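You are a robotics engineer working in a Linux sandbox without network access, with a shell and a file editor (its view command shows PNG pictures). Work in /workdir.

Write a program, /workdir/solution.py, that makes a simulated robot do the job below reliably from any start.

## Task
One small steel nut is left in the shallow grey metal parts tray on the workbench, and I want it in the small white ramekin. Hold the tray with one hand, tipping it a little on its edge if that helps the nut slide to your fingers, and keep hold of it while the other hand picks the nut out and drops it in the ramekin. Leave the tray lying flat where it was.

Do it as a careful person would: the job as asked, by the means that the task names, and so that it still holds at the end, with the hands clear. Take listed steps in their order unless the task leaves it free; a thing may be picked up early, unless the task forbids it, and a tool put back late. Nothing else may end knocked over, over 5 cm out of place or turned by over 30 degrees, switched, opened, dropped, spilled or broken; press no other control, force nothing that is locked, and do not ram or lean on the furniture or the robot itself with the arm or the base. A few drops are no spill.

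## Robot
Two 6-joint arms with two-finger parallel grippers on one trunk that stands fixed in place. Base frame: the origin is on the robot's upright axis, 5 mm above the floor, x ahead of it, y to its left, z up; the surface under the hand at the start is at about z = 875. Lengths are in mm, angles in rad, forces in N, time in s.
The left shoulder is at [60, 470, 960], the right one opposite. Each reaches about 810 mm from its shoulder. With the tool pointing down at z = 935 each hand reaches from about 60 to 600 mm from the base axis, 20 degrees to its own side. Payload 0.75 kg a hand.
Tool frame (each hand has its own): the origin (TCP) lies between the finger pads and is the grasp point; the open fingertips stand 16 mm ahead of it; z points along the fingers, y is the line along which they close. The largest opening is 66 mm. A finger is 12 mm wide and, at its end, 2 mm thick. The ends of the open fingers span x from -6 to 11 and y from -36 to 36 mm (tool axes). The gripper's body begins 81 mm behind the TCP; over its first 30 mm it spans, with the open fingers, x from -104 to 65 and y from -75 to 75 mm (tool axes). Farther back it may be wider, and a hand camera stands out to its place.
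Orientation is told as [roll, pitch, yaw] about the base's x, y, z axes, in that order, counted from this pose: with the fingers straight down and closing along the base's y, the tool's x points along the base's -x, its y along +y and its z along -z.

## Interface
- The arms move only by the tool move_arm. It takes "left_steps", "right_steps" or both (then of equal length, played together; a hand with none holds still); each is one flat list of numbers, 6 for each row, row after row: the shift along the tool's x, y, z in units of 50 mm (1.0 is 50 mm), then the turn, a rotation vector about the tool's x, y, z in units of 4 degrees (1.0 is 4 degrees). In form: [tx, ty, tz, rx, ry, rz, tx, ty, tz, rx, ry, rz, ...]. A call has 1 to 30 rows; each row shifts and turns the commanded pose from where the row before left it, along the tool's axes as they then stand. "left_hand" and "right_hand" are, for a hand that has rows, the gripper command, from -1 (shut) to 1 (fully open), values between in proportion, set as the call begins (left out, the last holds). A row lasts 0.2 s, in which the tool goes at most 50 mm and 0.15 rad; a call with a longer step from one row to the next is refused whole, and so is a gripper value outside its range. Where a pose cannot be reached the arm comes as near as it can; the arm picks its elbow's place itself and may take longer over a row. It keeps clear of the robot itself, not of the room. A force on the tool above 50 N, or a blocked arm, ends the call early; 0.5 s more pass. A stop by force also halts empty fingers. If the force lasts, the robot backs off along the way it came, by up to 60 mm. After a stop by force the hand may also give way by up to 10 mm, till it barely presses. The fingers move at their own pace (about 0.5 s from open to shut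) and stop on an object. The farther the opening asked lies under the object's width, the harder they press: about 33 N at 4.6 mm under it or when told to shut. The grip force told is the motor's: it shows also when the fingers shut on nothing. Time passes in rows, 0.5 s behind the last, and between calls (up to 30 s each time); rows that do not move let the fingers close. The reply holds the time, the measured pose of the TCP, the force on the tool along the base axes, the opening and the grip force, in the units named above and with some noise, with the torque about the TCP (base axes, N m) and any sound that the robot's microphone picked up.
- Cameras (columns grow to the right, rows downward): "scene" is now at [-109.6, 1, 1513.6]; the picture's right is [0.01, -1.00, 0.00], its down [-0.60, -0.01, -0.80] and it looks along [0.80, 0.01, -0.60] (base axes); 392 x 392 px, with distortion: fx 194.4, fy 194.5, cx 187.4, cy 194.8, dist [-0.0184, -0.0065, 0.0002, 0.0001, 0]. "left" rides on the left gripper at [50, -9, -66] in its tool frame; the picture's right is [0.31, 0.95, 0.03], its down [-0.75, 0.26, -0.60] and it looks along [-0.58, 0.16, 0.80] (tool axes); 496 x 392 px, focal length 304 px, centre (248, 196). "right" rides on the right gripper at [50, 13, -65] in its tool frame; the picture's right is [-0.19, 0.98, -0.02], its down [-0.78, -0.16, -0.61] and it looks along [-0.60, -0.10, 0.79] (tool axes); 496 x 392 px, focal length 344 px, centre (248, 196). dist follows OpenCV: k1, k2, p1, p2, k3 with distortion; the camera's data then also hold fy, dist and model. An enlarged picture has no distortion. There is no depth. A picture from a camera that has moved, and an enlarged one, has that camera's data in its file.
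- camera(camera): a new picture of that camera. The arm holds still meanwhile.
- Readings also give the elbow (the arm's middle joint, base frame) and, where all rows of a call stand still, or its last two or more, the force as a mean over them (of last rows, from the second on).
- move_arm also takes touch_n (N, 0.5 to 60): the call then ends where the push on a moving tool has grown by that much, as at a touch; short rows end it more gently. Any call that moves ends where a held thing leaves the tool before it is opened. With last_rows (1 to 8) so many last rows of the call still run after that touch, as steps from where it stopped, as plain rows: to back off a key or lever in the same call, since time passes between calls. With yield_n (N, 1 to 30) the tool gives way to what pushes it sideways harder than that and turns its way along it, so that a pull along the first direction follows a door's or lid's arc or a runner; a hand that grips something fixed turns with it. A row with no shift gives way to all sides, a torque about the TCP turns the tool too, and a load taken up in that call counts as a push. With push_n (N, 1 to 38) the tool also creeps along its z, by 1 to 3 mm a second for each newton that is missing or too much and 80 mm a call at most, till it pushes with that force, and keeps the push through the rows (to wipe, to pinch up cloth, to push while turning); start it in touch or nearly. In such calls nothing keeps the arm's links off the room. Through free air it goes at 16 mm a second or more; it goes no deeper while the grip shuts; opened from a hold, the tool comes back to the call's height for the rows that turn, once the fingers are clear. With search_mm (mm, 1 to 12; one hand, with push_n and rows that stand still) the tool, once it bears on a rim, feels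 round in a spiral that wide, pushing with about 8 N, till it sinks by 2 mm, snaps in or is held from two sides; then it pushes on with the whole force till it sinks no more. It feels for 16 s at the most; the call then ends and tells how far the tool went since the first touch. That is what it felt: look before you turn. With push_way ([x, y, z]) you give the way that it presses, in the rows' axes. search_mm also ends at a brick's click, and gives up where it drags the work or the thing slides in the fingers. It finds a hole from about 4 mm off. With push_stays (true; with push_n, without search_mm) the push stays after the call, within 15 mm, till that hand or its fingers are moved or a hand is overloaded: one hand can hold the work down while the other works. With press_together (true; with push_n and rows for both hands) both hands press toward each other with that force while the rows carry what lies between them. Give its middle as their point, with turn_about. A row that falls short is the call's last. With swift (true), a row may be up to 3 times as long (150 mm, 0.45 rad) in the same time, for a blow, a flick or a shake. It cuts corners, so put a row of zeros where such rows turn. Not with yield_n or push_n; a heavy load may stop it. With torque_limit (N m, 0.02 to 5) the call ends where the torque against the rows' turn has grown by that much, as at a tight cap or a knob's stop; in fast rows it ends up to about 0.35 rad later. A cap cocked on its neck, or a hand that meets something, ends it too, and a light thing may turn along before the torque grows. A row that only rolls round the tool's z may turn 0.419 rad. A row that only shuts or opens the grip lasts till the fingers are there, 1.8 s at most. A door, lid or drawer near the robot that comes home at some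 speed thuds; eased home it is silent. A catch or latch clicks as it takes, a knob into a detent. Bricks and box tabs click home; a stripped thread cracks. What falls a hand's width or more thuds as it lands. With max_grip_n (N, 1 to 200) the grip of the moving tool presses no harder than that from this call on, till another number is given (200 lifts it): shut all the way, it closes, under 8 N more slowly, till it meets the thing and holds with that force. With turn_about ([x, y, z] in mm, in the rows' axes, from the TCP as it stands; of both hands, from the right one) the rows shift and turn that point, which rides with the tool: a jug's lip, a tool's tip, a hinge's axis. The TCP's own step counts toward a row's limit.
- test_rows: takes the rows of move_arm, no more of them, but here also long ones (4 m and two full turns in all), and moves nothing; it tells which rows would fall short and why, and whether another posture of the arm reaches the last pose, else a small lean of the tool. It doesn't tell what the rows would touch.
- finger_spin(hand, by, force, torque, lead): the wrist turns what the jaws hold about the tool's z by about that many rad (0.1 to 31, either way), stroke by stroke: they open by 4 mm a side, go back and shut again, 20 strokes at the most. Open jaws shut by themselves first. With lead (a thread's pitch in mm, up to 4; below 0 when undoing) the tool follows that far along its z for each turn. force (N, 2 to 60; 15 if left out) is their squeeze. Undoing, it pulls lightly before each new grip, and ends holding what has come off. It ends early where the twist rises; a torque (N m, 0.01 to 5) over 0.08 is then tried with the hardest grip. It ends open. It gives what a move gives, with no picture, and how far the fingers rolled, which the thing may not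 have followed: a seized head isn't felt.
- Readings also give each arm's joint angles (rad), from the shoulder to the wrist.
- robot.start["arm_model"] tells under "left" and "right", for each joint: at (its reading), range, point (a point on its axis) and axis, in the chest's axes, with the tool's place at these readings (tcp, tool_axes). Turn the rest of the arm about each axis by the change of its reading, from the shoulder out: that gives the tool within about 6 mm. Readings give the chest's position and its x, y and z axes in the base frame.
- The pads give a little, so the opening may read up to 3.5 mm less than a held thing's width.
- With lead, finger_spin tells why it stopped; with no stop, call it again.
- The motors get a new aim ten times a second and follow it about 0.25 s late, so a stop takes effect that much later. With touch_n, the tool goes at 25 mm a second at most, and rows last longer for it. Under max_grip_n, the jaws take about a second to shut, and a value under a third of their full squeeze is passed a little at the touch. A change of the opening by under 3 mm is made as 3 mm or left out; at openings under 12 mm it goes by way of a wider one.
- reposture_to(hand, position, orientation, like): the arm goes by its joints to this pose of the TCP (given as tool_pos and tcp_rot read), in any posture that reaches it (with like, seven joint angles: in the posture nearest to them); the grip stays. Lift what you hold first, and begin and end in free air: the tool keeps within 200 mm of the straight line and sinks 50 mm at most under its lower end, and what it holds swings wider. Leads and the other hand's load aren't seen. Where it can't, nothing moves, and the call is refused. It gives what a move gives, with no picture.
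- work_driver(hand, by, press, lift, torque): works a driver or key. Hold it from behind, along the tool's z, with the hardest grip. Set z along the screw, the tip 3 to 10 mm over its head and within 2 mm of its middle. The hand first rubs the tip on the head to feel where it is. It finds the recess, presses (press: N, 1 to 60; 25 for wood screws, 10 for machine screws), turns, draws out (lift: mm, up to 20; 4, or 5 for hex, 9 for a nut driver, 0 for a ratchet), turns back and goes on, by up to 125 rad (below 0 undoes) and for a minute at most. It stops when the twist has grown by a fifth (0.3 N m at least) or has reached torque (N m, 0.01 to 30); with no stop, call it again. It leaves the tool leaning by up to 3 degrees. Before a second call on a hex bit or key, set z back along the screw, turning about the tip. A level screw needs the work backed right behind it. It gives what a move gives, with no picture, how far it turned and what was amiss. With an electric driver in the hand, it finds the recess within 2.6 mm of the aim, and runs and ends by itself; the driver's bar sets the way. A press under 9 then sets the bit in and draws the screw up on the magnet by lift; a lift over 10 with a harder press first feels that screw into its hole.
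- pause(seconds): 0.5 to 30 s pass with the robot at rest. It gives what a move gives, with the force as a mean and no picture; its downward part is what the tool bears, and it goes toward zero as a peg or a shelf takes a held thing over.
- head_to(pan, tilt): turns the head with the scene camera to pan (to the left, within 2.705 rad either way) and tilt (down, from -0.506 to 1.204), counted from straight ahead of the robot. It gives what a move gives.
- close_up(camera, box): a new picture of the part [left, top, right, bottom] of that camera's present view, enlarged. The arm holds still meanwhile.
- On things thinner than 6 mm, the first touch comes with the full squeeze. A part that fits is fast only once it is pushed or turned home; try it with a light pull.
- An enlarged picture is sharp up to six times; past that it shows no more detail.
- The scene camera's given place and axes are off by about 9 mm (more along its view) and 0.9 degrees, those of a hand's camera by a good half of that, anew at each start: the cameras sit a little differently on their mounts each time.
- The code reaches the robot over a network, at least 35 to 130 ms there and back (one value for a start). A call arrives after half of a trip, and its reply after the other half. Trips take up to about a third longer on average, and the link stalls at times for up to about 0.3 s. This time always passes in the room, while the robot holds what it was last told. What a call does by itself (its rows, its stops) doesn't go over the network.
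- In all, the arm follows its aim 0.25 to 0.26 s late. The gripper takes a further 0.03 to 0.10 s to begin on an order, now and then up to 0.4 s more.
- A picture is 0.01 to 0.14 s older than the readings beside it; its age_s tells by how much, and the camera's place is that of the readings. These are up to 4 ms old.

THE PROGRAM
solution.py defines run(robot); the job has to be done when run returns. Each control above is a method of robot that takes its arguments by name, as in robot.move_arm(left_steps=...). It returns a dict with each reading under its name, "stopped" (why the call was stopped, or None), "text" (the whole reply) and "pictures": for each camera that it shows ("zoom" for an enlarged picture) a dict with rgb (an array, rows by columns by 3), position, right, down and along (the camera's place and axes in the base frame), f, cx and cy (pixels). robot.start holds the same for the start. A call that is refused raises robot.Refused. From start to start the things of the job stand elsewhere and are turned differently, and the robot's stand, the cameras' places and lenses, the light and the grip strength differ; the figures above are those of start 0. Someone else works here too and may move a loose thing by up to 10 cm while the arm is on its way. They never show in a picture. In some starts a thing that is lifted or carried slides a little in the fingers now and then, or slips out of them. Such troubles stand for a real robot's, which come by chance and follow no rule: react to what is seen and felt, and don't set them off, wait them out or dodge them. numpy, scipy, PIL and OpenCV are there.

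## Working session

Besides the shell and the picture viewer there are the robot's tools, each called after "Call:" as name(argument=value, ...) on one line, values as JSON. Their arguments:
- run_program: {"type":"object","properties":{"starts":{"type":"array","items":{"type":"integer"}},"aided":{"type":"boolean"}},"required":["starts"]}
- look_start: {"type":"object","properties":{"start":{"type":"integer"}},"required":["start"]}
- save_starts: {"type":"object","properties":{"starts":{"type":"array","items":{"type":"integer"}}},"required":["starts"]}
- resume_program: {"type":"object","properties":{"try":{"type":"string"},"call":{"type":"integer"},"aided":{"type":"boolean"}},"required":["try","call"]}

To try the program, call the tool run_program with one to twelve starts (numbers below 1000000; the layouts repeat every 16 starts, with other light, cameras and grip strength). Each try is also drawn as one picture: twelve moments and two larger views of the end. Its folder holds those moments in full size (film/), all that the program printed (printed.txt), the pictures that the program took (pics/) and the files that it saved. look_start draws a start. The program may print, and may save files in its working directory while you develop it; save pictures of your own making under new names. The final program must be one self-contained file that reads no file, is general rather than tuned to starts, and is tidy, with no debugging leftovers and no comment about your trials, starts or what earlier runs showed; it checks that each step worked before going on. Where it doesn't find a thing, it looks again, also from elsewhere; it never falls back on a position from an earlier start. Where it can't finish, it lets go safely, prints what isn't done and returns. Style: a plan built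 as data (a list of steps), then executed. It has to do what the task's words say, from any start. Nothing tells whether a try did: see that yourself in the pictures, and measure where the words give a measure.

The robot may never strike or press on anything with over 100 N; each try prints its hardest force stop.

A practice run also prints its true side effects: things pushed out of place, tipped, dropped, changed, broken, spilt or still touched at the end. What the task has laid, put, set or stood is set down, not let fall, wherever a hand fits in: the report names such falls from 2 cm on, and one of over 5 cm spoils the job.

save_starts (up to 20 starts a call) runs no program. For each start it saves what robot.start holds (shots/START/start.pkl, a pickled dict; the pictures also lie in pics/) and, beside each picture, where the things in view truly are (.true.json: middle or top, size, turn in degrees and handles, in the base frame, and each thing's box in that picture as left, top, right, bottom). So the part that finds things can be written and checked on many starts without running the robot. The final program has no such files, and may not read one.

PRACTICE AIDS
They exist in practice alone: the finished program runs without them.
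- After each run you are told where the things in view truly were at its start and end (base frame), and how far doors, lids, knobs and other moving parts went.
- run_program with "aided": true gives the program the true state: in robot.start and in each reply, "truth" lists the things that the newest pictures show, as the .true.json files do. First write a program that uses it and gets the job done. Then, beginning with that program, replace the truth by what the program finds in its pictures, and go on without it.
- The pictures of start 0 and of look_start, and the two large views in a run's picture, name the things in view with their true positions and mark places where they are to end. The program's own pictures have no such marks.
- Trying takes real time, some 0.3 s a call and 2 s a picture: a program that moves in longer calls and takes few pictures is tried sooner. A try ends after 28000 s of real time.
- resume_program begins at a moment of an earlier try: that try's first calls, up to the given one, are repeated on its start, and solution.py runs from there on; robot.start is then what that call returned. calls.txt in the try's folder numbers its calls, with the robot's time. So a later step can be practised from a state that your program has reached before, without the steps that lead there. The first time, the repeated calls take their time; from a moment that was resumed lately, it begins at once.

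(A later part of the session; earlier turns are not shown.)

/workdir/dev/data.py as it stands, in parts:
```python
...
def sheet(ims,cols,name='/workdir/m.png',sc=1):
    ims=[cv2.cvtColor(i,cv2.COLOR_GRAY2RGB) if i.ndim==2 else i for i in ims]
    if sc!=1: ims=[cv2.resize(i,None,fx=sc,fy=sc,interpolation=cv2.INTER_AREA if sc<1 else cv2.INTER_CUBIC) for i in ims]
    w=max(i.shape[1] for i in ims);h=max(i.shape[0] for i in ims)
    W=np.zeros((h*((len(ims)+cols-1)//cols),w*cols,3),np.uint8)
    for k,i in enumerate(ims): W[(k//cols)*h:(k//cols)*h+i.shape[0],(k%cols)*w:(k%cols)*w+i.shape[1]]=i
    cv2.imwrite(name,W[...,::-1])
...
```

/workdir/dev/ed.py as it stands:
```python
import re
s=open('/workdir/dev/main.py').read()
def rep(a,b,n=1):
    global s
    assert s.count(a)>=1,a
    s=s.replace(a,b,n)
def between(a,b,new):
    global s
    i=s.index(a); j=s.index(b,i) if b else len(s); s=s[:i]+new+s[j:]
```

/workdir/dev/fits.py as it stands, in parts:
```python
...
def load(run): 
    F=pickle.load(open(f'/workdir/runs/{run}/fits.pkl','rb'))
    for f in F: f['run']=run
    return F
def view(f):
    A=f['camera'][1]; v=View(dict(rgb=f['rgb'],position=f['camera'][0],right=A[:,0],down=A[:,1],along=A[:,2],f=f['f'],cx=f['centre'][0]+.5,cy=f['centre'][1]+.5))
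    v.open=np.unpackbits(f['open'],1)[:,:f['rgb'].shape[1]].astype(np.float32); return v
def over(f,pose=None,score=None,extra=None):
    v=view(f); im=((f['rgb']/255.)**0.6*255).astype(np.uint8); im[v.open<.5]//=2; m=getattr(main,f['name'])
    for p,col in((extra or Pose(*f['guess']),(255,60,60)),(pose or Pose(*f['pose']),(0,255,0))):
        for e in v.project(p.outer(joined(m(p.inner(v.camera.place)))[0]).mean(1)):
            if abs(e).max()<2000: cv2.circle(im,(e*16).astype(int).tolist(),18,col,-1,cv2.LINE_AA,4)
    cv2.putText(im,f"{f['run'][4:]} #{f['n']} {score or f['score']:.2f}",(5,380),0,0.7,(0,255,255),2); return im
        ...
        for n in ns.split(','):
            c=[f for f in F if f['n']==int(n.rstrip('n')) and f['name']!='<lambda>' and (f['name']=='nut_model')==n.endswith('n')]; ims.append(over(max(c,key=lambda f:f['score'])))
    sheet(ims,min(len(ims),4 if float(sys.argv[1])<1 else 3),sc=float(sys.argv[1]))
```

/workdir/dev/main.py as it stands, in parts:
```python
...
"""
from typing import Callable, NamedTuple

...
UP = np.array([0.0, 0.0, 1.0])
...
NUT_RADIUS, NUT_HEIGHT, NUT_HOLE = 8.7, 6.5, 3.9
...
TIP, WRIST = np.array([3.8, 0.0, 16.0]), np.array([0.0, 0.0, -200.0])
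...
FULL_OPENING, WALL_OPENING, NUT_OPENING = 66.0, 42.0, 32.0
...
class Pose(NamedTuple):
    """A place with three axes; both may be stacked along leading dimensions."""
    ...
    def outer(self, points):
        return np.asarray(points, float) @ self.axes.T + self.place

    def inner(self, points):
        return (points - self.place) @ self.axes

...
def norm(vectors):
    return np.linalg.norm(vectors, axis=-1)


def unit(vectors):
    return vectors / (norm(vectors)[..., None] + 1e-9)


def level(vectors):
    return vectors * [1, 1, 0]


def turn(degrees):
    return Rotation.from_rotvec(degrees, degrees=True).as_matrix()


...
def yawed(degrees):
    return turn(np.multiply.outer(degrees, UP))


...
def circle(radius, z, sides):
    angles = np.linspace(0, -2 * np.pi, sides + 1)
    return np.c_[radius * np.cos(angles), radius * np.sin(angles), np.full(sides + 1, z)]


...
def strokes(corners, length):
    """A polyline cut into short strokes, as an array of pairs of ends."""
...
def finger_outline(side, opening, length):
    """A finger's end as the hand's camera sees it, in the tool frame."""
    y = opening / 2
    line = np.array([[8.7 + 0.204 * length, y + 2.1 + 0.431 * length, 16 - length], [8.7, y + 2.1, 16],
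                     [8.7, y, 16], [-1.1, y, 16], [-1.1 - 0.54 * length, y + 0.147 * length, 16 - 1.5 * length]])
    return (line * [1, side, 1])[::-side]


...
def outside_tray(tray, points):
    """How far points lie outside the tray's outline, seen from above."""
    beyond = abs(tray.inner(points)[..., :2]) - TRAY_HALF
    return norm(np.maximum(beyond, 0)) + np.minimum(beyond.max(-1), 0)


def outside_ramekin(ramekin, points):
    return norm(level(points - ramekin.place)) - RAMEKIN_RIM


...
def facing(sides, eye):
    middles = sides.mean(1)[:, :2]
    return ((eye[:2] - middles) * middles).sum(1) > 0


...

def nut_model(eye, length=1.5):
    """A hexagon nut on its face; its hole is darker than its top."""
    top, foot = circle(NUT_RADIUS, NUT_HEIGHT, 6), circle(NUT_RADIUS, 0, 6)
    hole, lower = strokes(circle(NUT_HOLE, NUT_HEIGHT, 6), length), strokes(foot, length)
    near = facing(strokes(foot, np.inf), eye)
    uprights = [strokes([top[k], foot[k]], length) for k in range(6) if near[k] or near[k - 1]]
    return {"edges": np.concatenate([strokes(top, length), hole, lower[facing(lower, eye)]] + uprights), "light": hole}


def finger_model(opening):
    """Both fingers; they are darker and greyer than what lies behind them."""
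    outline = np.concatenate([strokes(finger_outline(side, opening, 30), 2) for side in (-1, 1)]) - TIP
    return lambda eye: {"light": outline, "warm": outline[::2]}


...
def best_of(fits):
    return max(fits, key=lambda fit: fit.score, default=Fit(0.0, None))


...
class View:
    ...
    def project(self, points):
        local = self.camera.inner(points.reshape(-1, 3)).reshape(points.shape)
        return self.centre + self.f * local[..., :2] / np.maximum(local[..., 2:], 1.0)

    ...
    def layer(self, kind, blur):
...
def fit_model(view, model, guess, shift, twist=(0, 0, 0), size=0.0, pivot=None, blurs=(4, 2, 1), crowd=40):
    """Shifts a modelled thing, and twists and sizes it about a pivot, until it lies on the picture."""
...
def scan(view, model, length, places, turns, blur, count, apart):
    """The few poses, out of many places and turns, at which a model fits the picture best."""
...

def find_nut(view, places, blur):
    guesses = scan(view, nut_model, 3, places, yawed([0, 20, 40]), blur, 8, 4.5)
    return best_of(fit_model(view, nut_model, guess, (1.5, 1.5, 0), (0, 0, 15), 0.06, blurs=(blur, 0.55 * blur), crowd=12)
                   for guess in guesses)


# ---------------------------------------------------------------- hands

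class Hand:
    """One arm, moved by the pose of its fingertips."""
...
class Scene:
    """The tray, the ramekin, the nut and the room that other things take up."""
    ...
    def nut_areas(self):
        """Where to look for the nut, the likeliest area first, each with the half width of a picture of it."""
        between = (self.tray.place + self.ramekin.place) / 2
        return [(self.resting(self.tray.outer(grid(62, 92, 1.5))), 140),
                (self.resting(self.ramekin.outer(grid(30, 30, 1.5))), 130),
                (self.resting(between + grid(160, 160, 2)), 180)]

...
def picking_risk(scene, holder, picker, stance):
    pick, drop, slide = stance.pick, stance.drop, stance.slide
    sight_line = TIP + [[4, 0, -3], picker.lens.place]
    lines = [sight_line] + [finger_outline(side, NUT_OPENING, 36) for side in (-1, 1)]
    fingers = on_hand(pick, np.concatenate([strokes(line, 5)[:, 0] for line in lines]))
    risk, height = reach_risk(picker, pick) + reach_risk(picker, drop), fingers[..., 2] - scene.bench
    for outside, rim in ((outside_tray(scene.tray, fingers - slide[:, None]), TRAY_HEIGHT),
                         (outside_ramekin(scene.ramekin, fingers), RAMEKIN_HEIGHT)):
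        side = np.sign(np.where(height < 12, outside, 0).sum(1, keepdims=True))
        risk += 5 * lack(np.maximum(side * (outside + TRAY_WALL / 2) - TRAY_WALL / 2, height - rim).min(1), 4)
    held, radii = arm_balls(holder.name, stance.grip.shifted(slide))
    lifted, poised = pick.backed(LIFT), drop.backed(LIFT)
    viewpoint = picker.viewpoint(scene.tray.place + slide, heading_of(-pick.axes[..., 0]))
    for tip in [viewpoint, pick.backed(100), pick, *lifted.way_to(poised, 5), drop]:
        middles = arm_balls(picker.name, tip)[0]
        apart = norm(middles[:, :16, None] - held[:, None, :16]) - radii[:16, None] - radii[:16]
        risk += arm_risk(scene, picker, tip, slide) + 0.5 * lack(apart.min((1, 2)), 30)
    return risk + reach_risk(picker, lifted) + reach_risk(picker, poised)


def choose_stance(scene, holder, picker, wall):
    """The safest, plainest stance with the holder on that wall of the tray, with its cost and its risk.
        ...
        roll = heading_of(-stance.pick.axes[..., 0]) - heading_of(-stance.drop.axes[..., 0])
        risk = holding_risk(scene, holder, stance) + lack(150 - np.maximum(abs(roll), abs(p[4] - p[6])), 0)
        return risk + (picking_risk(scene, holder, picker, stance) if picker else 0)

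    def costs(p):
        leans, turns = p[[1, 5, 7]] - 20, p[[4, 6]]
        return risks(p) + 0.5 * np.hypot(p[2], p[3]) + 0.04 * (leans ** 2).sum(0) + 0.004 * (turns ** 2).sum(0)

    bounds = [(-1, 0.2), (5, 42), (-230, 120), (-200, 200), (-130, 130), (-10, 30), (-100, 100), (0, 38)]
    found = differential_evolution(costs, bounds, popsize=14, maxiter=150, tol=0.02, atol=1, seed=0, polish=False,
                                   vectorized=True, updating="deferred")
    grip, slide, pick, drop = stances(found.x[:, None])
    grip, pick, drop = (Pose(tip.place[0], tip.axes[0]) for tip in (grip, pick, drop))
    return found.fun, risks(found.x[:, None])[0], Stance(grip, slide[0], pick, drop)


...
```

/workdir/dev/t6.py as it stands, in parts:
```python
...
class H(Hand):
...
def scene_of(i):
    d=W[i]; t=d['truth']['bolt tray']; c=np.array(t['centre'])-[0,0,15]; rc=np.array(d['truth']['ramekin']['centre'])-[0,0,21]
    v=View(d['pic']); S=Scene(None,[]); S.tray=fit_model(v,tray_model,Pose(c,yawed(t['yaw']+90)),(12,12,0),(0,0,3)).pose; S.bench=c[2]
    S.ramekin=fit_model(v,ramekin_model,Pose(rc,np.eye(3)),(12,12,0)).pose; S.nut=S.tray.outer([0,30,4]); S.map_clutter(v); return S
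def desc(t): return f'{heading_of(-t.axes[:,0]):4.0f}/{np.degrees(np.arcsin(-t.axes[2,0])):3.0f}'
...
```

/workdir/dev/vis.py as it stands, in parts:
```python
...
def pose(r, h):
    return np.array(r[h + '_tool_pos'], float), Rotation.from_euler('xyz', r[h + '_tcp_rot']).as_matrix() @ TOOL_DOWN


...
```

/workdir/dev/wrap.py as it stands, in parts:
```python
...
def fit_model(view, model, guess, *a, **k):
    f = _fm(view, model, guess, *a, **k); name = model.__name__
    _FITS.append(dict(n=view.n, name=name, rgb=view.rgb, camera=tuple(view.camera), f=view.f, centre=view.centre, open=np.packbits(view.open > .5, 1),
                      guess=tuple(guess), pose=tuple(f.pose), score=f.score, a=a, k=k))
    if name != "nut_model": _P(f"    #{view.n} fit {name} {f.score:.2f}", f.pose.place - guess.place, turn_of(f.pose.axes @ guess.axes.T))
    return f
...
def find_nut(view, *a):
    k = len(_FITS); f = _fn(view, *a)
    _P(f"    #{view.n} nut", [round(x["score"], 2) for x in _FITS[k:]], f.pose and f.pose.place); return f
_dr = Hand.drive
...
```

Call:
run_program(starts=[400,401,403,404,406,410,412,415])

```text
start 400: the program ran to its end; ended at 373 s after 260 calls; force stops 0; side effects: none; picture: runs/012_start400/film.png
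truly, at the start (base frame, mm): bolt tray middle [574.0, -62.0, 890.0], turned -97.0 degrees; steel nut middle [578.0, -32.0, 882.0], turned -97.0 degrees; ramekin middle [421.0, 35.0, 896.0], turned 176.0 degrees; tin of beeswax middle [396.0, -154.0, 885.0], turned -92.0 degrees; boot brush middle [393.0, -283.0, 895.0], turned -87.0 degrees; empty ginger beer can middle [419.0, 344.0, 932.0], turned -141.0 degrees; empty lemonade can middle [414.0, 441.0, 932.0], turned -72.0 degrees; rubber boot middle [361.0, -525.0, 1061.0], turned -112.0 degrees
truly, at the end (base frame, mm): bolt tray middle [573.0, -64.0, 890.0], turned -96.0 degrees; steel nut middle [524.0, -5.0, 882.0], turned -68.0 degrees; ramekin middle [421.0, 35.0, 896.0], turned 176.0 degrees
truly, parts that move: can crusher ram slides from 0 (shut) to 122 (open) mm: -0 at the start, -0 to -0 on the way, -0 at the end; can crusher lever turns from 0 (shut) to 115 (open) degrees: -0 at the start, -0 to -0 on the way, -0 at the end
Setback: could not drop the nut in the ramekin: probe.
Setback: could not find the nut: the nut is not to be seen.
Setback: could not find the nut: the nut is not to be seen.
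Setback: could not find the nut: the nut is not to be seen.
Setback: could not find the nut: the nut is not to be seen.
Setback: could not find the nut: the nut is not to be seen.
Setback: could not find the nut: the nut is not to be seen.
Setback: could not find the nut: the nut is not to be seen.
Setback: could not find the nut: the nut is not to be seen.
Setback: could not find the nut: the nut is not to be seen.
Setback: could not find the nut: the nut is not to be seen.
Setback: could not find the nut: the nut is not to be seen.
Not done: the nut is not in the ramekin.

start 401: the program ran to its end; ended at 388 s after 255 calls; force stops 0; side effects: none; picture: runs/012_start401/film.png
truly, at the start (base frame, mm): bolt tray middle [530.0, 27.0, 896.0], turned -89.0 degrees; ramekin middle [424.0, 186.0, 902.0], turned -169.0 degrees; tin of beeswax middle [342.0, -88.0, 891.0], turned -91.0 degrees; empty ginger beer can middle [399.0, 359.0, 938.0], turned -66.0 degrees; boot brush middle [378.0, -239.0, 901.0], turned -49.0 degrees; empty lemonade can middle [302.0, 481.0, 938.0], turned -73.0 degrees; rubber boot middle [468.0, -454.0, 1067.0], turned -77.0 degrees; can crusher ram middle [525.0, 529.0, 1058.0], slid to -0.0 (shut 0.0, open 122.0); empty tonic can middle [356.0, 572.0, 938.0], turned -94.0 degrees; can crusher lever middle [571.0, 495.0, 1244.0], turned to -0.0 degrees (shut 0.0, open 115.0)
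truly, at the end (base frame, mm): bolt tray middle [532.0, 27.0, 896.0], turned -89.0 degrees; steel nut middle [481.0, 112.0, 888.0], turned 94.0 degrees; ramekin middle [424.0, 186.0, 902.0], turned -169.0 degrees
truly, parts that move: can crusher ram slides from 0 (shut) to 122 (open) mm: -0 at the start, -0 to -0 on the way, -0 at the end; can crusher lever turns from 0 (shut) to 115 (open) degrees: -0 at the start, -0 to -0 on the way, -0 at the end
Setback: could not drop the nut in the ramekin: probe.
Setback: could not find the nut: the nut is not to be seen.
Setback: could not find the nut: the nut is not to be seen.
Setback: could not find the nut: the nut is not to be seen.
Setback: could not find the nut: the nut is not to be seen.
Setback: could not find the nut: the nut is not to be seen.
Setback: could not find the nut: the nut is not to be seen.
Setback: could not find the nut: the nut is not to be seen.
Setback: could not find the nut: the nut is not to be seen.
Setback: could not find the nut: the nut is not to be seen.
Setback: could not find the nut: the nut is not to be seen.
Setback: could not find the nut: the nut is not to be seen.
Not done: the nut is not in the ramekin.

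start 403: the program ran to its end; ended at 362 s after 248 calls; force stops 0; side effects: none; picture: runs/012_start403/film.png
truly, at the start (base frame, mm): bolt tray middle [546.0, -97.0, 896.0], turned -85.0 degrees; ramekin middle [383.0, 76.0, 902.0], turned 111.0 degrees; empty ginger beer can middle [277.0, 233.0, 939.0], turned -90.0 degrees; rubber boot middle [512.0, -570.0, 1067.0], turned -46.0 degrees; empty lemonade can middle [347.0, 331.0, 939.0], turned -128.0 degrees; can crusher ram middle [511.0, 403.0, 1059.0], slid to -0.0 (shut 0.0, open 122.0); boot brush middle [401.0, -386.0, 901.0], turned -63.0 degrees; can crusher lever middle [559.0, 372.0, 1244.0], turned to -0.0 degrees (shut 0.0, open 115.0); tin of beeswax middle [372.0, -237.0, 891.0], turned -106.0 degrees; medium jar of damson jam middle [700.0, -856.0, 1192.0], turned -70.0 degrees; empty tonic can middle [276.0, 491.0, 939.0], turned -93.0 degrees
truly, at the end (base frame, mm): bolt tray middle [546.0, -97.0, 896.0], turned -85.0 degrees; steel nut middle [434.0, 53.0, 889.0], turned 73.0 degrees; ramekin middle [383.0, 76.0, 902.0], turned 111.0 degrees; can crusher lever middle [559.0, 372.0, 1244.0], turned to -0.0 degrees (shut 0.0, open 115.0); empty ginger beer can middle [277.0, 233.0, 939.0], turned -90.0 degrees; can crusher ram middle [511.0, 403.0, 1059.0], slid to -0.0 (shut 0.0, open 122.0)
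truly, parts that move: can crusher ram slides from 0 (shut) to 122 (open) mm: -0 at the start, -0 to -0 on the way, -0 at the end; can crusher lever turns from 0 (shut) to 115 (open) degrees: -0 at the start, -0 to -0 on the way, -0 at the end
Setback: could not drop the nut in the ramekin: probe.
Setback: could not find the nut: the nut is not to be seen.
Setback: could not find the nut: the nut is not to be seen.
Setback: could not find the nut: the nut is not to be seen.
Setback: could not find the nut: the nut is not to be seen.
Setback: could not find the nut: the nut is not to be seen.
Setback: could not find the nut: the nut is not to be seen.
Setback: could not find the nut: the nut is not to be seen.
Setback: could not find the nut: the nut is not to be seen.
Setback: could not find the nut: the nut is not to be seen.
Setback: could not find the nut: the nut is not to be seen.
Setback: could not find the nut: the nut is not to be seen.
Not done: the nut is not in the ramekin.

start 404: the program ran to its end; ended at 323 s after 219 calls; force stops 0; side effects: none; picture: runs/012_start404/film.png
truly, at the start (base frame, mm): bolt tray middle [613.0, -165.0, 890.0], turned -96.0 degrees; steel nut middle [616.0, -135.0, 882.0], turned -96.0 degrees; ramekin middle [517.0, 50.0, 896.0], turned 38.0 degrees; tin of beeswax middle [445.0, -300.0, 885.0], turned -41.0 degrees; empty ginger beer can middle [521.0, 198.0, 932.0], turned -92.0 degrees; boot brush middle [426.0, -405.0, 895.0], turned -100.0 degrees; empty lemonade can middle [491.0, 323.0, 932.0], turned -63.0 degrees; rubber boot middle [411.0, -609.0, 1061.0], turned -115.0 degrees
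truly, at the end (base frame, mm): bolt tray middle [612.0, -161.0, 890.0], turned -95.0 degrees; steel nut middle [645.0, -74.0, 887.0], turned 175.0 degrees; ramekin middle [517.0, 50.0, 896.0], turned 38.0 degrees
truly, parts that move: can crusher ram slides from 0 (shut) to 122 (open) mm: -0 at the start, -0 to -0 on the way, -0 at the end; can crusher lever turns from 0 (shut) to 115 (open) degrees: -0 at the start, -0 to -0 on the way, -0 at the end
Setback: could not find the things as planned: the nut has moved.
Setback: could not drop the nut in the ramekin: probe.
Setback: could not find the nut: the nut is not to be seen.
Setback: could not find the nut: the tray is not where it was seen.
Setback: could not find the nut: the tray is not where it was seen.
Setback: could not find the nut: the tray is not where it was seen.
Setback: could not find the nut: the tray is not where it was seen.
Setback: could not find the nut: the tray is not where it was seen.
Setback: could not find the nut: the tray is not where it was seen.
Setback: could not find the nut: the nut is not to be seen.
Setback: could not find the nut: the tray is not where it was seen.
Setback: could not find the nut: the tray is not where it was seen.
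Not done: the nut is not in the ramekin.

start 406: the program ran to its end; ended at 129 s after 111 calls; force stops 0; side effects: none; picture: runs/012_start406/film.png
truly, at the start (base frame, mm): bolt tray middle [528.0, 40.0, 899.0], turned -92.0 degrees; ramekin middle [311.0, 141.0, 905.0], turned -162.0 degrees; tin of beeswax middle [388.0, -83.0, 894.0], turned -97.0 degrees; boot brush middle [351.0, -221.0, 904.0], turned -81.0 degrees; empty ginger beer can middle [304.0, 396.0, 941.0], turned -103.0 degrees; empty lemonade can middle [307.0, 499.0, 941.0], turned -113.0 degrees; rubber boot middle [444.0, -404.0, 1070.0], turned -110.0 degrees; can crusher ram middle [548.0, 541.0, 1062.0], slid to -0.0 (shut 0.0, open 122.0); empty tonic can middle [405.0, 590.0, 941.0], turned -49.0 degrees; can crusher lever middle [593.0, 505.0, 1247.0], turned to -0.0 degrees (shut 0.0, open 115.0)
truly, at the end (base frame, mm): bolt tray middle [529.0, 43.0, 899.0], turned -91.0 degrees; steel nut middle [318.0, 132.0, 892.0], turned -58.0 degrees; ramekin middle [311.0, 141.0, 905.0], turned -162.0 degrees
truly, parts that move: can crusher ram slides from 0 (shut) to 122 (open) mm: -0 at the start, -0 to -0 on the way, -0 at the end; can crusher lever turns from 0 (shut) to 115 (open) degrees: -0 at the start, -0 to -0 on the way, -0 at the end
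Setback: could not pick the nut up: the nut is not where it was seen.
Setback: could not drop the nut in the ramekin: probe.
Done: the nut is in the ramekin and the tray lies where it was.

start 410: the program ran to its end; ended at 143 s after 123 calls; force stops 0; side effects: none; picture: runs/012_start410/film.png
truly, at the start (base frame, mm): bolt tray middle [562.0, -51.0, 890.0], turned -85.0 degrees; steel nut middle [559.0, -21.0, 882.0], turned -85.0 degrees; ramekin middle [350.0, 150.0, 896.0], turned -7.0 degrees; empty ginger beer can middle [401.0, 244.0, 932.0], turned -43.0 degrees; empty lemonade can middle [353.0, 337.0, 932.0], turned -49.0 degrees; tin of beeswax middle [443.0, -215.0, 885.0], turned -107.0 degrees; boot brush middle [425.0, -326.0, 895.0], turned -94.0 degrees; can crusher ram middle [519.0, 449.0, 1052.0], slid to -0.0 (shut 0.0, open 122.0); empty tonic can middle [359.0, 524.0, 932.0], turned -68.0 degrees; can crusher lever middle [568.0, 418.0, 1238.0], turned to -0.0 degrees (shut 0.0, open 115.0)
truly, at the end (base frame, mm): bolt tray middle [564.0, -48.0, 890.0], turned -85.0 degrees; steel nut middle [359.0, 151.0, 883.0], turned -35.0 degrees; ramekin middle [350.0, 150.0, 896.0], turned -7.0 degrees; can crusher lever middle [568.0, 418.0, 1238.0], turned to -0.0 degrees (shut 0.0, open 115.0); empty lemonade can middle [353.0, 337.0, 932.0], turned -49.0 degrees; empty ginger beer can middle [401.0, 244.0, 932.0], turned -43.0 degrees
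truly, parts that move: can crusher ram slides from 0 (shut) to 122 (open) mm: -0 at the start, -0 to -0 on the way, -0 at the end; can crusher lever turns from 0 (shut) to 115 (open) degrees: -0 at the start, -0 to -0 on the way, -0 at the end
Setback: could not drop the nut in the ramekin: probe.
Setback: could not see that the tray lies where it was: it lies somewhere else.
Done: the nut is in the ramekin and the tray lies where it was.

start 412: the program ran to its end; ended at 371 s after 247 calls; force stops 0; side effects: none; picture: runs/012_start412/film.png
truly, at the start (base frame, mm): bolt tray middle [560.0, -46.0, 901.0], turned -94.0 degrees; ramekin middle [425.0, 178.0, 907.0], turned -135.0 degrees; empty ginger beer can middle [397.0, 280.0, 944.0], turned -89.0 degrees; rubber boot middle [449.0, -499.0, 1072.0], turned -138.0 degrees; tin of baked beans middle [596.0, -817.0, 877.0], turned -79.0 degrees; tin of beeswax middle [366.0, -174.0, 896.0], turned -98.0 degrees; tin of baked beans middle [591.0, -911.0, 877.0], turned -102.0 degrees; empty lemonade can middle [417.0, 461.0, 944.0], turned -118.0 degrees; sixteen millimetre spanner middle [713.0, -587.0, 889.0], turned -117.0 degrees; tin of sweetcorn middle [698.0, -830.0, 877.0], turned -116.0 degrees
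truly, at the end (base frame, mm): bolt tray middle [560.0, -45.0, 901.0], turned -94.0 degrees; steel nut middle [494.0, 112.0, 894.0], turned 116.0 degrees; ramekin middle [425.0, 178.0, 907.0], turned -135.0 degrees
truly, parts that move: can crusher ram slides from 0 (shut) to 122 (open) mm: -0 at the start, -0 to -0 on the way, -0 at the end; can crusher lever turns from 0 (shut) to 115 (open) degrees: -0 at the start, -0 to -0 on the way, -0 at the end
Setback: could not drop the nut in the ramekin: probe.
Setback: could not find the nut: the nut is not to be seen.
Setback: could not find the nut: the nut is not to be seen.
Setback: could not find the nut: the nut is not to be seen.
Setback: could not find the nut: the nut is not to be seen.
Setback: could not find the nut: the nut is not to be seen.
Setback: could not find the nut: the nut is not to be seen.
Setback: could not find the nut: the nut is not to be seen.
Setback: could not find the nut: the nut is not to be seen.
Setback: could not find the nut: the nut is not to be seen.
Setback: could not find the nut: the nut is not to be seen.
Setback: could not find the nut: the nut is not to be seen.
Not done: the nut is not in the ramekin.

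start 415: the program ran to its end; ended at 383 s after 267 calls; force stops 0; side effects: none; picture: runs/012_start415/film.png
truly, at the start (base frame, mm): bolt tray middle [593.0, -123.0, 891.0], turned -84.0 degrees; steel nut middle [589.0, -93.0, 883.0], turned -84.0 degrees; ramekin middle [405.0, 35.0, 897.0], turned 136.0 degrees; empty ginger beer can middle [436.0, 193.0, 933.0], turned -52.0 degrees; empty lemonade can middle [348.0, 287.0, 933.0], turned -91.0 degrees; tin of beeswax middle [422.0, -270.0, 886.0], turned -112.0 degrees; boot brush middle [492.0, -388.0, 896.0], turned -87.0 degrees; can crusher ram middle [541.0, 376.0, 1053.0], slid to -0.0 (shut 0.0, open 122.0); empty tonic can middle [356.0, 459.0, 933.0], turned -105.0 degrees; can crusher lever middle [590.0, 346.0, 1238.0], turned to -0.0 degrees (shut 0.0, open 115.0); rubber boot middle [501.0, -604.0, 1062.0], turned -64.0 degrees
truly, at the end (base frame, mm): bolt tray middle [594.0, -123.0, 891.0], turned -83.0 degrees; steel nut middle [458.0, 7.0, 883.0], turned -98.0 degrees; ramekin middle [405.0, 35.0, 897.0], turned 136.0 degrees; can crusher lever middle [590.0, 346.0, 1238.0], turned to -0.0 degrees (shut 0.0, open 115.0); empty lemonade can middle [348.0, 287.0, 933.0], turned -91.0 degrees
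truly, parts that move: can crusher ram slides from 0 (shut) to 122 (open) mm: -0 at the start, -0 to -0 on the way, -0 at the end; can crusher lever turns from 0 (shut) to 115 (open) degrees: -0 at the start, -0 to -0 on the way, -0 at the end
Setback: could not drop the nut in the ramekin: probe.
Setback: could not find the nut: the nut is not to be seen.
Setback: could not find the nut: the nut is not to be seen.
Setback: could not find the nut: the nut is not to be seen.
Setback: could not find the nut: the nut is not to be seen.
Setback: could not find the nut: the nut is not to be seen.
Setback: could not find the nut: the nut is not to be seen.
Setback: could not find the nut: the nut is not to be seen.
Setback: could not find the nut: the nut is not to be seen.
Setback: could not find the nut: the nut is not to be seen.
Setback: could not find the nut: the nut is not to be seen.
Setback: could not find the nut: the nut is not to be seen.
Not done: the nut is not in the ramekin.
```

```bash
cd /workdir/dev; cat > t16.py <<'E'
from fits import *
N={400:(524,-5,882),401:(481,112,888),403:(434,53,889),404:(645,-74,887),412:(494,112,894),415:(458,7,883)}
ims=[];keep={}
for s,p in N.items():
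    F=load(f'012_start{s}'); ns=sorted({f['n'] for f in F if f['name']=='nut_model'})
    fs=[[f for f in F if f['n']==n and f['name']=='nut_model'] for n in ns]
    last=max(i for i,c in enumerate(fs) if c[0]['camera'][0][2]<1400)
    keep[s]=[]
    for c in fs[last-6:last+1]:
        f=c[0]; v=view(f); q=v.project(np.array(p,float)); keep[s].append(f)
        im=((f['rgb']/255.)**0.7*255).astype(np.uint8); im[v.open<.5]//=2
        im=cv2.resize(cv2.getRectSubPix(im,(120,120),tuple(np.clip(q,-200,700).astype(float))),(220,220),interpolation=cv2.INTER_CUBIC)
        near=[g['score'] for g in c if norm(level(g['pose'][0]-p))<30]
        cv2.putText(im,f"{s} {max(near,default=0):.2f}",(3,212),0,.6,(0,255,255),2); ims.append(im)
pickle.dump((N,keep),open('lost.pkl','wb'))
sheet(ims,7,sc=1)
E
python t16.py; cd ..; grep -h PROBE runs/012_*/log.txt
```

```text
PROBE lets go at [-67.   55.2  74.2] [478.2  33.6 927.5]
PROBE lets go at [-42.8  87.   73.3] [487.5 132.1 939.8]
PROBE lets go at [-48.9  97.7  70.2] [448.8  31.1 943. ]
PROBE lets go at [ 17.7 101.6  66.8] [469.5   6.6 947.8]
PROBE lets go at [-37.8  68.2  80.5] [417.9 148.8 958.5]
PROBE lets go at [-103.5  128.1   73.7] [426.2  96.2 969.1]
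PROBE lets go at [-67.  106.9  71.6] [482.8  81.7 943.9]
PROBE lets go at [-72.5  69.8  72.2] [453.6  29.6 957. ]
```

View /workdir/m.png

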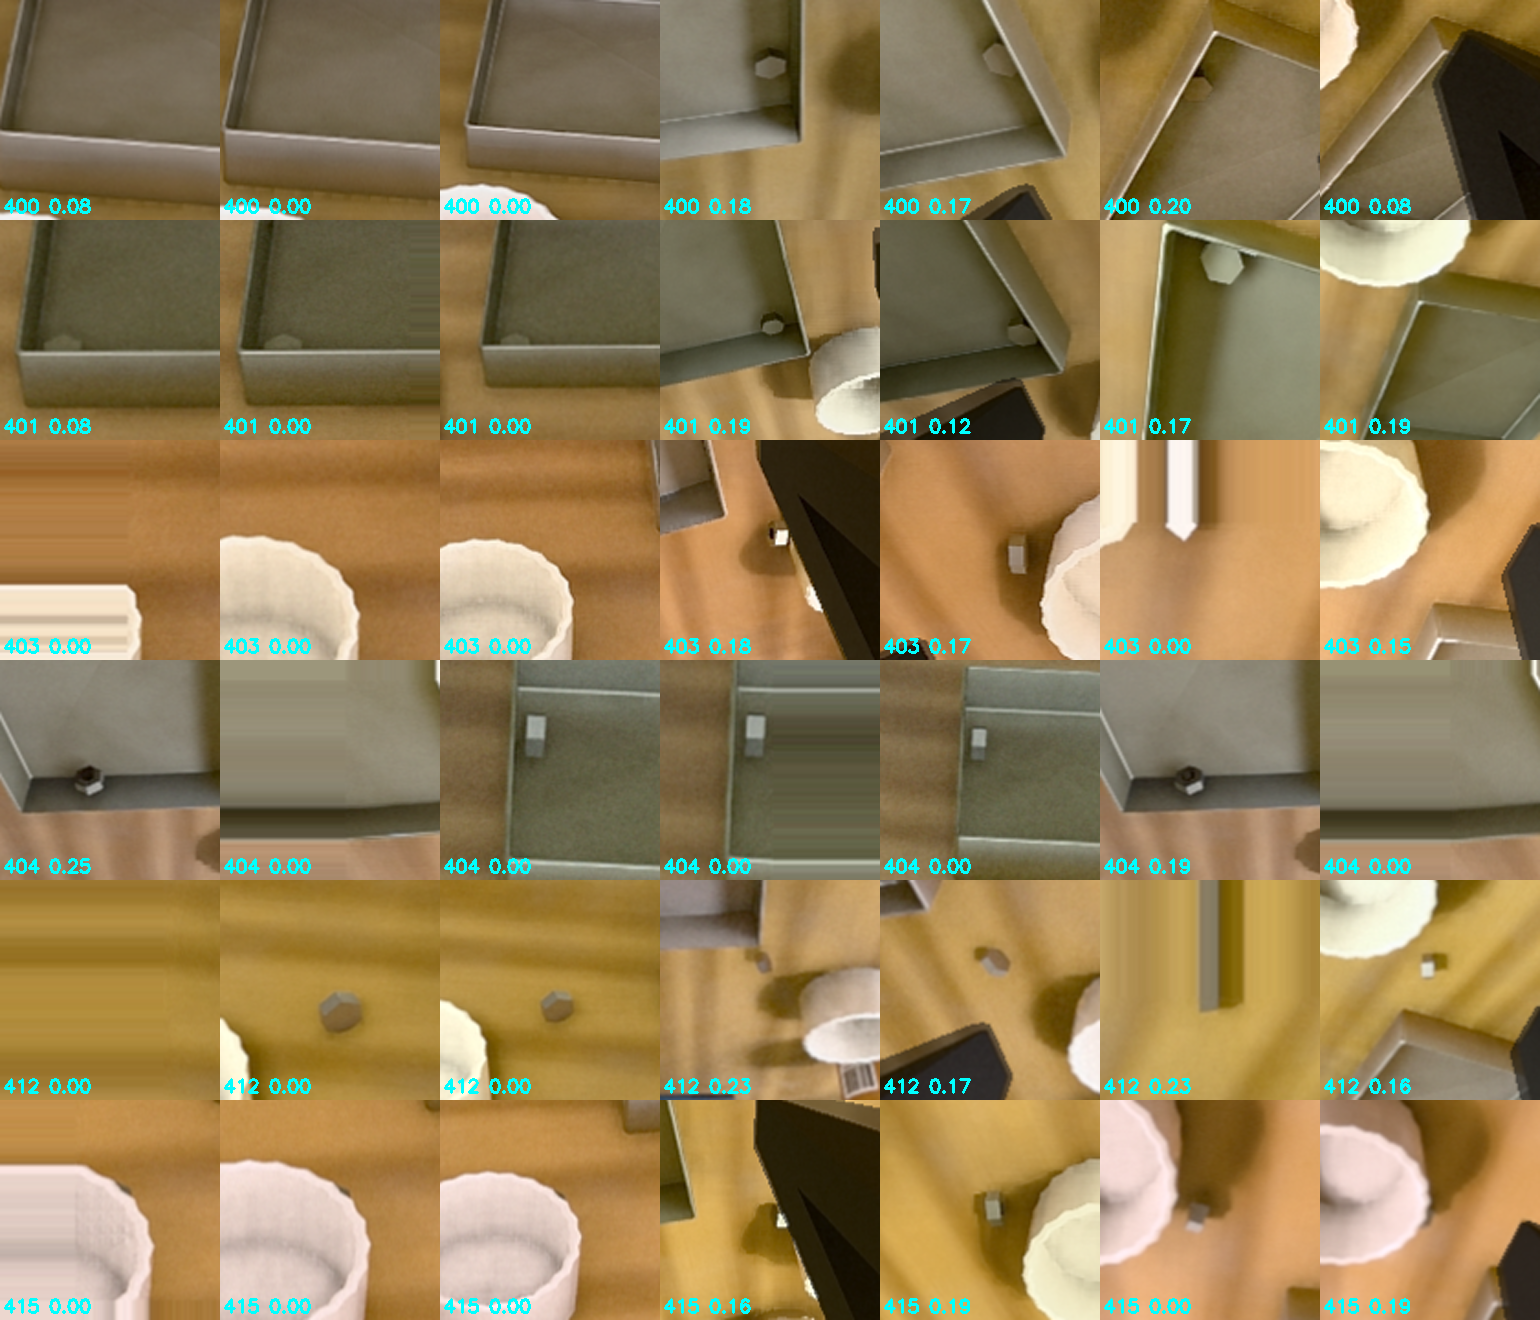

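```bash
cd /workdir/dev; cp main.py main_v12.py; cat > e6.py <<'E'
exec(open('ed.py').read())
rep("sight_line = TIP + [[4, 0, -3], picker.lens.place]","sight_line = TIP + [[2, 0, -3], 0.35 * (picker.lens.place - 80 * UP)]")
rep("finger_outline(side, NUT_OPENING, 36) for side","finger_outline(side, 25, 36) for side")
rep("(-130, 130), (-10, 30)","(-150, 150), (-20, 33)")
rep(".min(1), 4)",".min(1), 3)")
open('main.py','w').write(s)
E
python e6.py; cat > t17.py <<'E'
from t6 import *
rng=np.random.default_rng(int(sys.argv[1]))
for i in list(W)[int(sys.argv[1])::2]:
    S=scene_of(i); out=[]
    for name,p in (('near',(-56,50)),('left',(-10,87)),('cor',(-50,84)),('far',(57,30)),('ram',None)):
        if p: S.nut=S.tray.outer([*p,4])
        else: S.nut=S.ramekin.place+yawed(rng.uniform(-40,40))@unit(S.tray.outer([0,30,0])-S.ramekin.place)*57
        o=[(*choose_stance(S,H(a),H(b),w),a,w) for a,b,ws in(('right','left',(0,3)),('left','right',(1,))) for w in ws]
        c,r,s,a,w=min(o,key=lambda a:a[0])
        out.append(f"{name} {a[0]}{w} {r:4.0f} {desc(s.pick)}")
    print(f"{i:2}",' | '.join(out),flush=True)
E
export OMP_NUM_THREADS=1 OPENBLAS_NUM_THREADS=1; python t17.py 0 > o1.txt & python t17.py 1 > o2.txt; wait; sort -n o1.txt o2.txt
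```

```text
 1 near r3  117 -133/ 33 | left r0  163  -89/  4 | cor r0  223 -108/  0 | far r3   13  -15/ 32 | ram r3    0  -28/  1
 2 near r3   22 -162/ 22 | left r3   19  -92/ -4 | cor r3  321 -101/  7 | far r3    6  -15/ 29 | ram r3    0  -40/  1
 3 near r3  204 -119/ 33 | left r0   25  -87/ -3 | cor r0  230 -100/  1 | far r3   14  -14/ 33 | ram r3   51  -44/  6
 4 near r3  144 -135/ 33 | left r3  237  -96/  8 | cor r3  255 -113/  3 | far r0   25  -25/ 33 | ram r3 1142  -39/ 27
 5 near r3   16 -160/ 24 | left r0   49  -90/ -2 | cor r3  168 -110/ -5 | far r3   23  -18/ 22 | ram r3    0  -88/  1
 6 near r3   72 -152/ 26 | left r3  185  -91/ -0 | cor r3  344 -108/  7 | far r3   98  -18/ 21 | ram l1    0   80/ 26
 7 near r0   41    1/ -1 | left r3  414  -88/  1 | cor r3  509  -86/ 16 | far r0   16  -15/ 33 | ram l1    1   62/ 24
 8 near r3   38 -155/ 23 | left r3   24  -91/ -4 | cor r3  185 -113/ -4 | far r3   14  -19/ 33 | ram r0    2  -95/ 27
 9 near r0   65   -6/  1 | left r3  781  -88/ 23 | cor r3  511  -95/ 15 | far r3   25  -24/ 32 | ram r3   64  -35/  6
10 near r3    3 -160/ 26 | left r3   31  -85/ -4 | cor r0  211 -103/ -0 | far r0    9  -11/ 33 | ram r3    0  -42/  1
11 near r3   29 -155/ 22 | left r0   58  -88/ -3 | cor r3  168 -107/ -5 | far r3   24  -16/ 22 | ram r3    2 -108/ 27
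12 near r3   27 -164/ 28 | left r3   21  -95/ -4 | cor r0  277 -110/  1 | far r3   21  -23/ 32 | ram r3    3  -45/  1
13 near r3   14 -155/ 22 | left r3   24  -85/ -4 | cor r0  214 -104/ -0 | far r0   10  -10/ 33 | ram r3    0  -27/  1
14 near r3  180 -121/ 33 | left r0   87  -93/ -2 | cor r0  259 -111/  0 | far r3   44  -21/ 24 | ram r3    0  -14/  1
15 near r0  214    6/  7 | left r3  465  -84/  8 | cor r0  525  -86/  6 | far r0   98   -6/ 33 | ram r0  221  -32/ 12
```

```bash
cd /workdir/dev; cat > e7.py <<'E'
exec(open('ed.py').read())
rep("from typing import","from functools import partial\nfrom typing import")
between('def nut_model(eye','def finger_model','''def nut_model(lie, eye, length=1.5):
    """A hexagon nut that lies with its dark "hole" up, its plain "back" up, or on a "side"."""
    rest = Pose(np.zeros(3), np.eye(3))
    if lie == "side":
        rest = Pose(np.array([0, NUT_HEIGHT / 2, NUT_RADIUS * np.cos(np.pi / 6)]), turn([90, 0, 0]))
    eye, top, foot = rest.inner(eye), circle(NUT_RADIUS, NUT_HEIGHT, 6), circle(NUT_RADIUS, 0, 6)
    near = facing(strokes(foot, np.inf), eye)
    lines = ([top[k:k + 2] for k in range(6) if near[k] or eye[2] > NUT_HEIGHT]
             + [foot[k:k + 2] for k in range(6) if near[k] or eye[2] < 0]
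             + [[top[k], foot[k]] for k in range(6) if near[k] or near[k - 1]])
    edges = np.concatenate([strokes(rest.outer(line), length) for line in lines])
    hole = strokes(circle(NUT_HOLE, NUT_HEIGHT, 6), length)
    return {"edges": np.concatenate([edges, hole]), "light": hole} if lie == "hole" else {"edges": edges}


''')
between('def find_nut(view','''

# ---------------------------------------------------------------- hands''','''def find_nut(view, places, blur):
    fits = []
    for lie, symmetry in (("hole", 60), ("back", 60), ("side", 180)):
        model = partial(nut_model, lie)
        for guess in scan(view, model, 3, places, yawed(np.arange(0, symmetry, 15)), blur, 6, 4.5):
            fits.append(fit_model(view, model, guess, (1.5, 1.5, 0), (0, 0, 12), 0.06, None, (blur, 0.55 * blur), 12))
    return best_of(fits)
''')
open('main.py','w').write(s)
w=open('wrap.py').read()
w=w.replace("name = model.__name__","name = getattr(model, '__name__', 'nut_model')").replace("score=f.score, a=a","lie=getattr(model, 'args', [None])[0], score=f.score, a=a")
w=w.replace('''[round(x["score"], 2) for x in _FITS[k:]]''','''*[f"{l} {max([x['score'] for x in _FITS[k:] if x['lie'] == l], default=0):.2f}" for l in ("hole", "back", "side")]''')
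open('wrap.py','w').write(w)
w=open('fits.py').read()
w=w.replace("m=getattr(main,f['name'])","m=partial(nut_model,f.get('lie','hole')) if f['name']=='nut_model' else getattr(main,f['name'])")
open('fits.py','w').write(w)
E
python e7.py; cat > t18.py <<'E'
from fits import *
import time
N,keep=pickle.load(open('lost.pkl','rb')); D=[]
for s,p in N.items():
    F=load(f'012_start{s}'); seen=set()
    for f in keep[s]:
        S=Scene(None,[])
        S.tray=Pose(*[g for g in F if g['name']=='tray_model' and g['camera'][0][2]>1400 and g['n']<=f['n']][-1]['pose']); S.bench=S.tray.place[2]
        S.ramekin=Pose(*[g for g in F if g['name']=='ramekin_model' and g['camera'][0][2]>1400 and g['n']<=f['n']][-1]['pose'])
        T={400:(573,-64),401:(532,27),403:(546,-97),404:(612,-161),412:(560,-45),415:(594,-123)}[s]
        D.append((s,f,S.tray,S.ramekin,np.array(p)+level(S.tray.place-[*T,0])))
pickle.dump(D,open('lost2.pkl','wb'))
E
python t18.py; cat > t19.py <<'E'
from fits import *
import time
R=[]; fm=main.fit_model
def rec(v,m,*a,**k):
    f=fm(v,m,*a,**k); R.append((m.args[0],f)); return f
main.fit_model=rec
for s,f,tray,ram,p in pickle.load(open('lost2.pkl','rb'))[int(sys.argv[1])*21:][:21]:
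    S=Scene(None,[]); S.tray,S.ramekin,S.bench=tray,ram,tray.place[2]; R.clear(); t=time.time(); v=view(f)
    for pl,_ in S.nut_areas(): (S.find_nut if hasattr(S,'find_nut') else main.find_nut)(v,pl,1)
    def best(true): 
        c=[(x.score,l,x.pose.place) for l,x in R if (norm(level(x.pose.place-p))<16)==true]; c=max(c,key=lambda a:a[0],default=(0,'-',p)); return f"{c[0]:.2f} {c[1]}"+('' if true else f" t{outside_tray(tray,c[2]):.0f} r{outside_ramekin(ram,c[2]):.0f}")
    print(s,'S' if f['camera'][0][2]>1400 else 'H',best(True),'| false',best(False),f"{time.time()-t:.0f}s")
E
export OMP_NUM_THREADS=1 OPENBLAS_NUM_THREADS=1; python t19.py 0 > o1.txt & python t19.py 1 > o2.txt; wait; paste o1.txt o2.txt
```

```text
400 S 0.09 hole | false 0.37 side t-1 r162 4s	404 H 0.36 back | false 0.41 side t6 r66 5s
400 S 0.07 hole | false 0.37 side t72 r7 4s	404 H 0.00 - | false 0.39 side t158 r7 3s
400 S 0.07 hole | false 0.39 side t61 r12 5s	404 S 0.45 side | false 0.41 side t-4 r119 3s
400 H 0.47 back | false 0.32 side t48 r3 4s	404 S 0.45 side | false 0.34 side t-6 r120 3s
400 H 0.30 back | false 0.36 side t136 r2 3s	404 S 0.40 side | false 0.36 side t-6 r121 5s
400 H 0.22 back | false 0.33 side t108 r74 4s	404 H 0.30 side | false 0.41 side t3 r68 4s
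400 H 0.09 hole | false 0.36 side t-9 r238 4s	404 H 0.00 - | false 0.41 side t158 r7 3s
401 S 0.22 back | false 0.37 side t8 r153 3s	412 S 0.00 - | false 0.38 side t0 r135 3s
401 S 0.22 back | false 0.36 side t30 r-0 3s	412 S 0.33 back | false 0.36 side t92 r7 2s
401 S 0.20 back | false 0.43 side t-2 r254 5s	412 S 0.32 back | false 0.42 side t90 r11 5s
401 H 0.43 back | false 0.42 side t60 r2 5s	412 H 0.00 - | false 0.27 back t108 r28 4s
401 H 0.29 back | false 0.41 side t115 r5 4s	412 H 0.29 back | false 0.43 side t188 r9 3s
401 H 0.34 back | false 0.33 side t-5 r184 3s	412 H 0.21 hole | false 0.29 side t5 r215 4s
401 H 0.21 hole | false 0.35 side t60 r4 5s	412 H 0.32 back | false 0.40 side t159 r3 5s
403 S 0.00 - | false 0.28 side t-7 r309 3s	415 S 0.00 - | false 0.35 side t88 r10 4s
403 S 0.00 - | false 0.36 side t78 r1 3s	415 S 0.00 - | false 0.32 side t141 r5 3s
403 S 0.00 - | false 0.34 side t2 r181 5s	415 S 0.00 - | false 0.36 side t108 r3 5s
403 H 0.22 hole | false 0.46 side t150 r21 4s	415 H 0.17 hole | false 0.33 side t-9 r205 4s
403 H 0.31 side | false 0.34 side t8 r88 3s	415 H 0.34 side | false 0.41 side t169 r1 3s
403 H 0.00 - | false 0.31 side t5 r201 4s	415 H 0.31 back | false 0.34 side t-0 r203 5s
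403 H 0.15 hole | false 0.36 side t137 r3 4s	415 H 0.33 side | false 0.38 side t159 r5 4s
```

```bash
cd /workdir/dev; cat > t20.py <<'E'
from fits import *
import time
R=[]; fm=main.fit_model
def rec(v,m,*a,**k):
    f=fm(v,m,*a,**k); R.append((m.args[0],f)); return f
main.fit_model=rec
D=pickle.load(open('lost2.pkl','rb')); A=[];B=[];C=[]
for i in (3,10,17,18,23,29,32,39):
    s,f,tray,ram,p=D[i]
    S=Scene(None,[]); S.tray,S.ramekin,S.bench=tray,ram,tray.place[2]; R.clear(); t=time.time(); v=view(f)
    for pl,_ in S.nut_areas(): main.find_nut(v,pl,1)
    for true,L in ((True,A),(False,B)):
        sc,l,x=max([(x.score,l,x) for l,x in R if (norm(level(x.pose.place-p))<16)==true],key=lambda a:a[0])
        q=v.project(x.pose.place).round(); im=cv2.resize(cv2.getRectSubPix(f['rgb'],(49,49),tuple(q)),(196,196),interpolation=cv2.INTER_CUBIC)
        for e in v.project(x.pose.outer(nut_model(l,x.pose.inner(v.camera.place))['edges'].mean(1))): cv2.circle(im,((e-q+24.5)*4).astype(int).tolist(),1,(0,255,0),-1)
        cv2.putText(im,f"{s} {l} {sc:.2f}",(3,190),0,.6,(0,255,255),2); L.append(im)
        if true:
            z=(norm(v.layer('edges',0))*255).astype(np.uint8); C.append(np.dstack([cv2.resize(cv2.getRectSubPix(z,(49,49),tuple(q)),(196,196),interpolation=cv2.INTER_CUBIC)]*3))
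sheet(A+C+B,8,sc=1)
E
python t20.py
```

```text
(no output)
```

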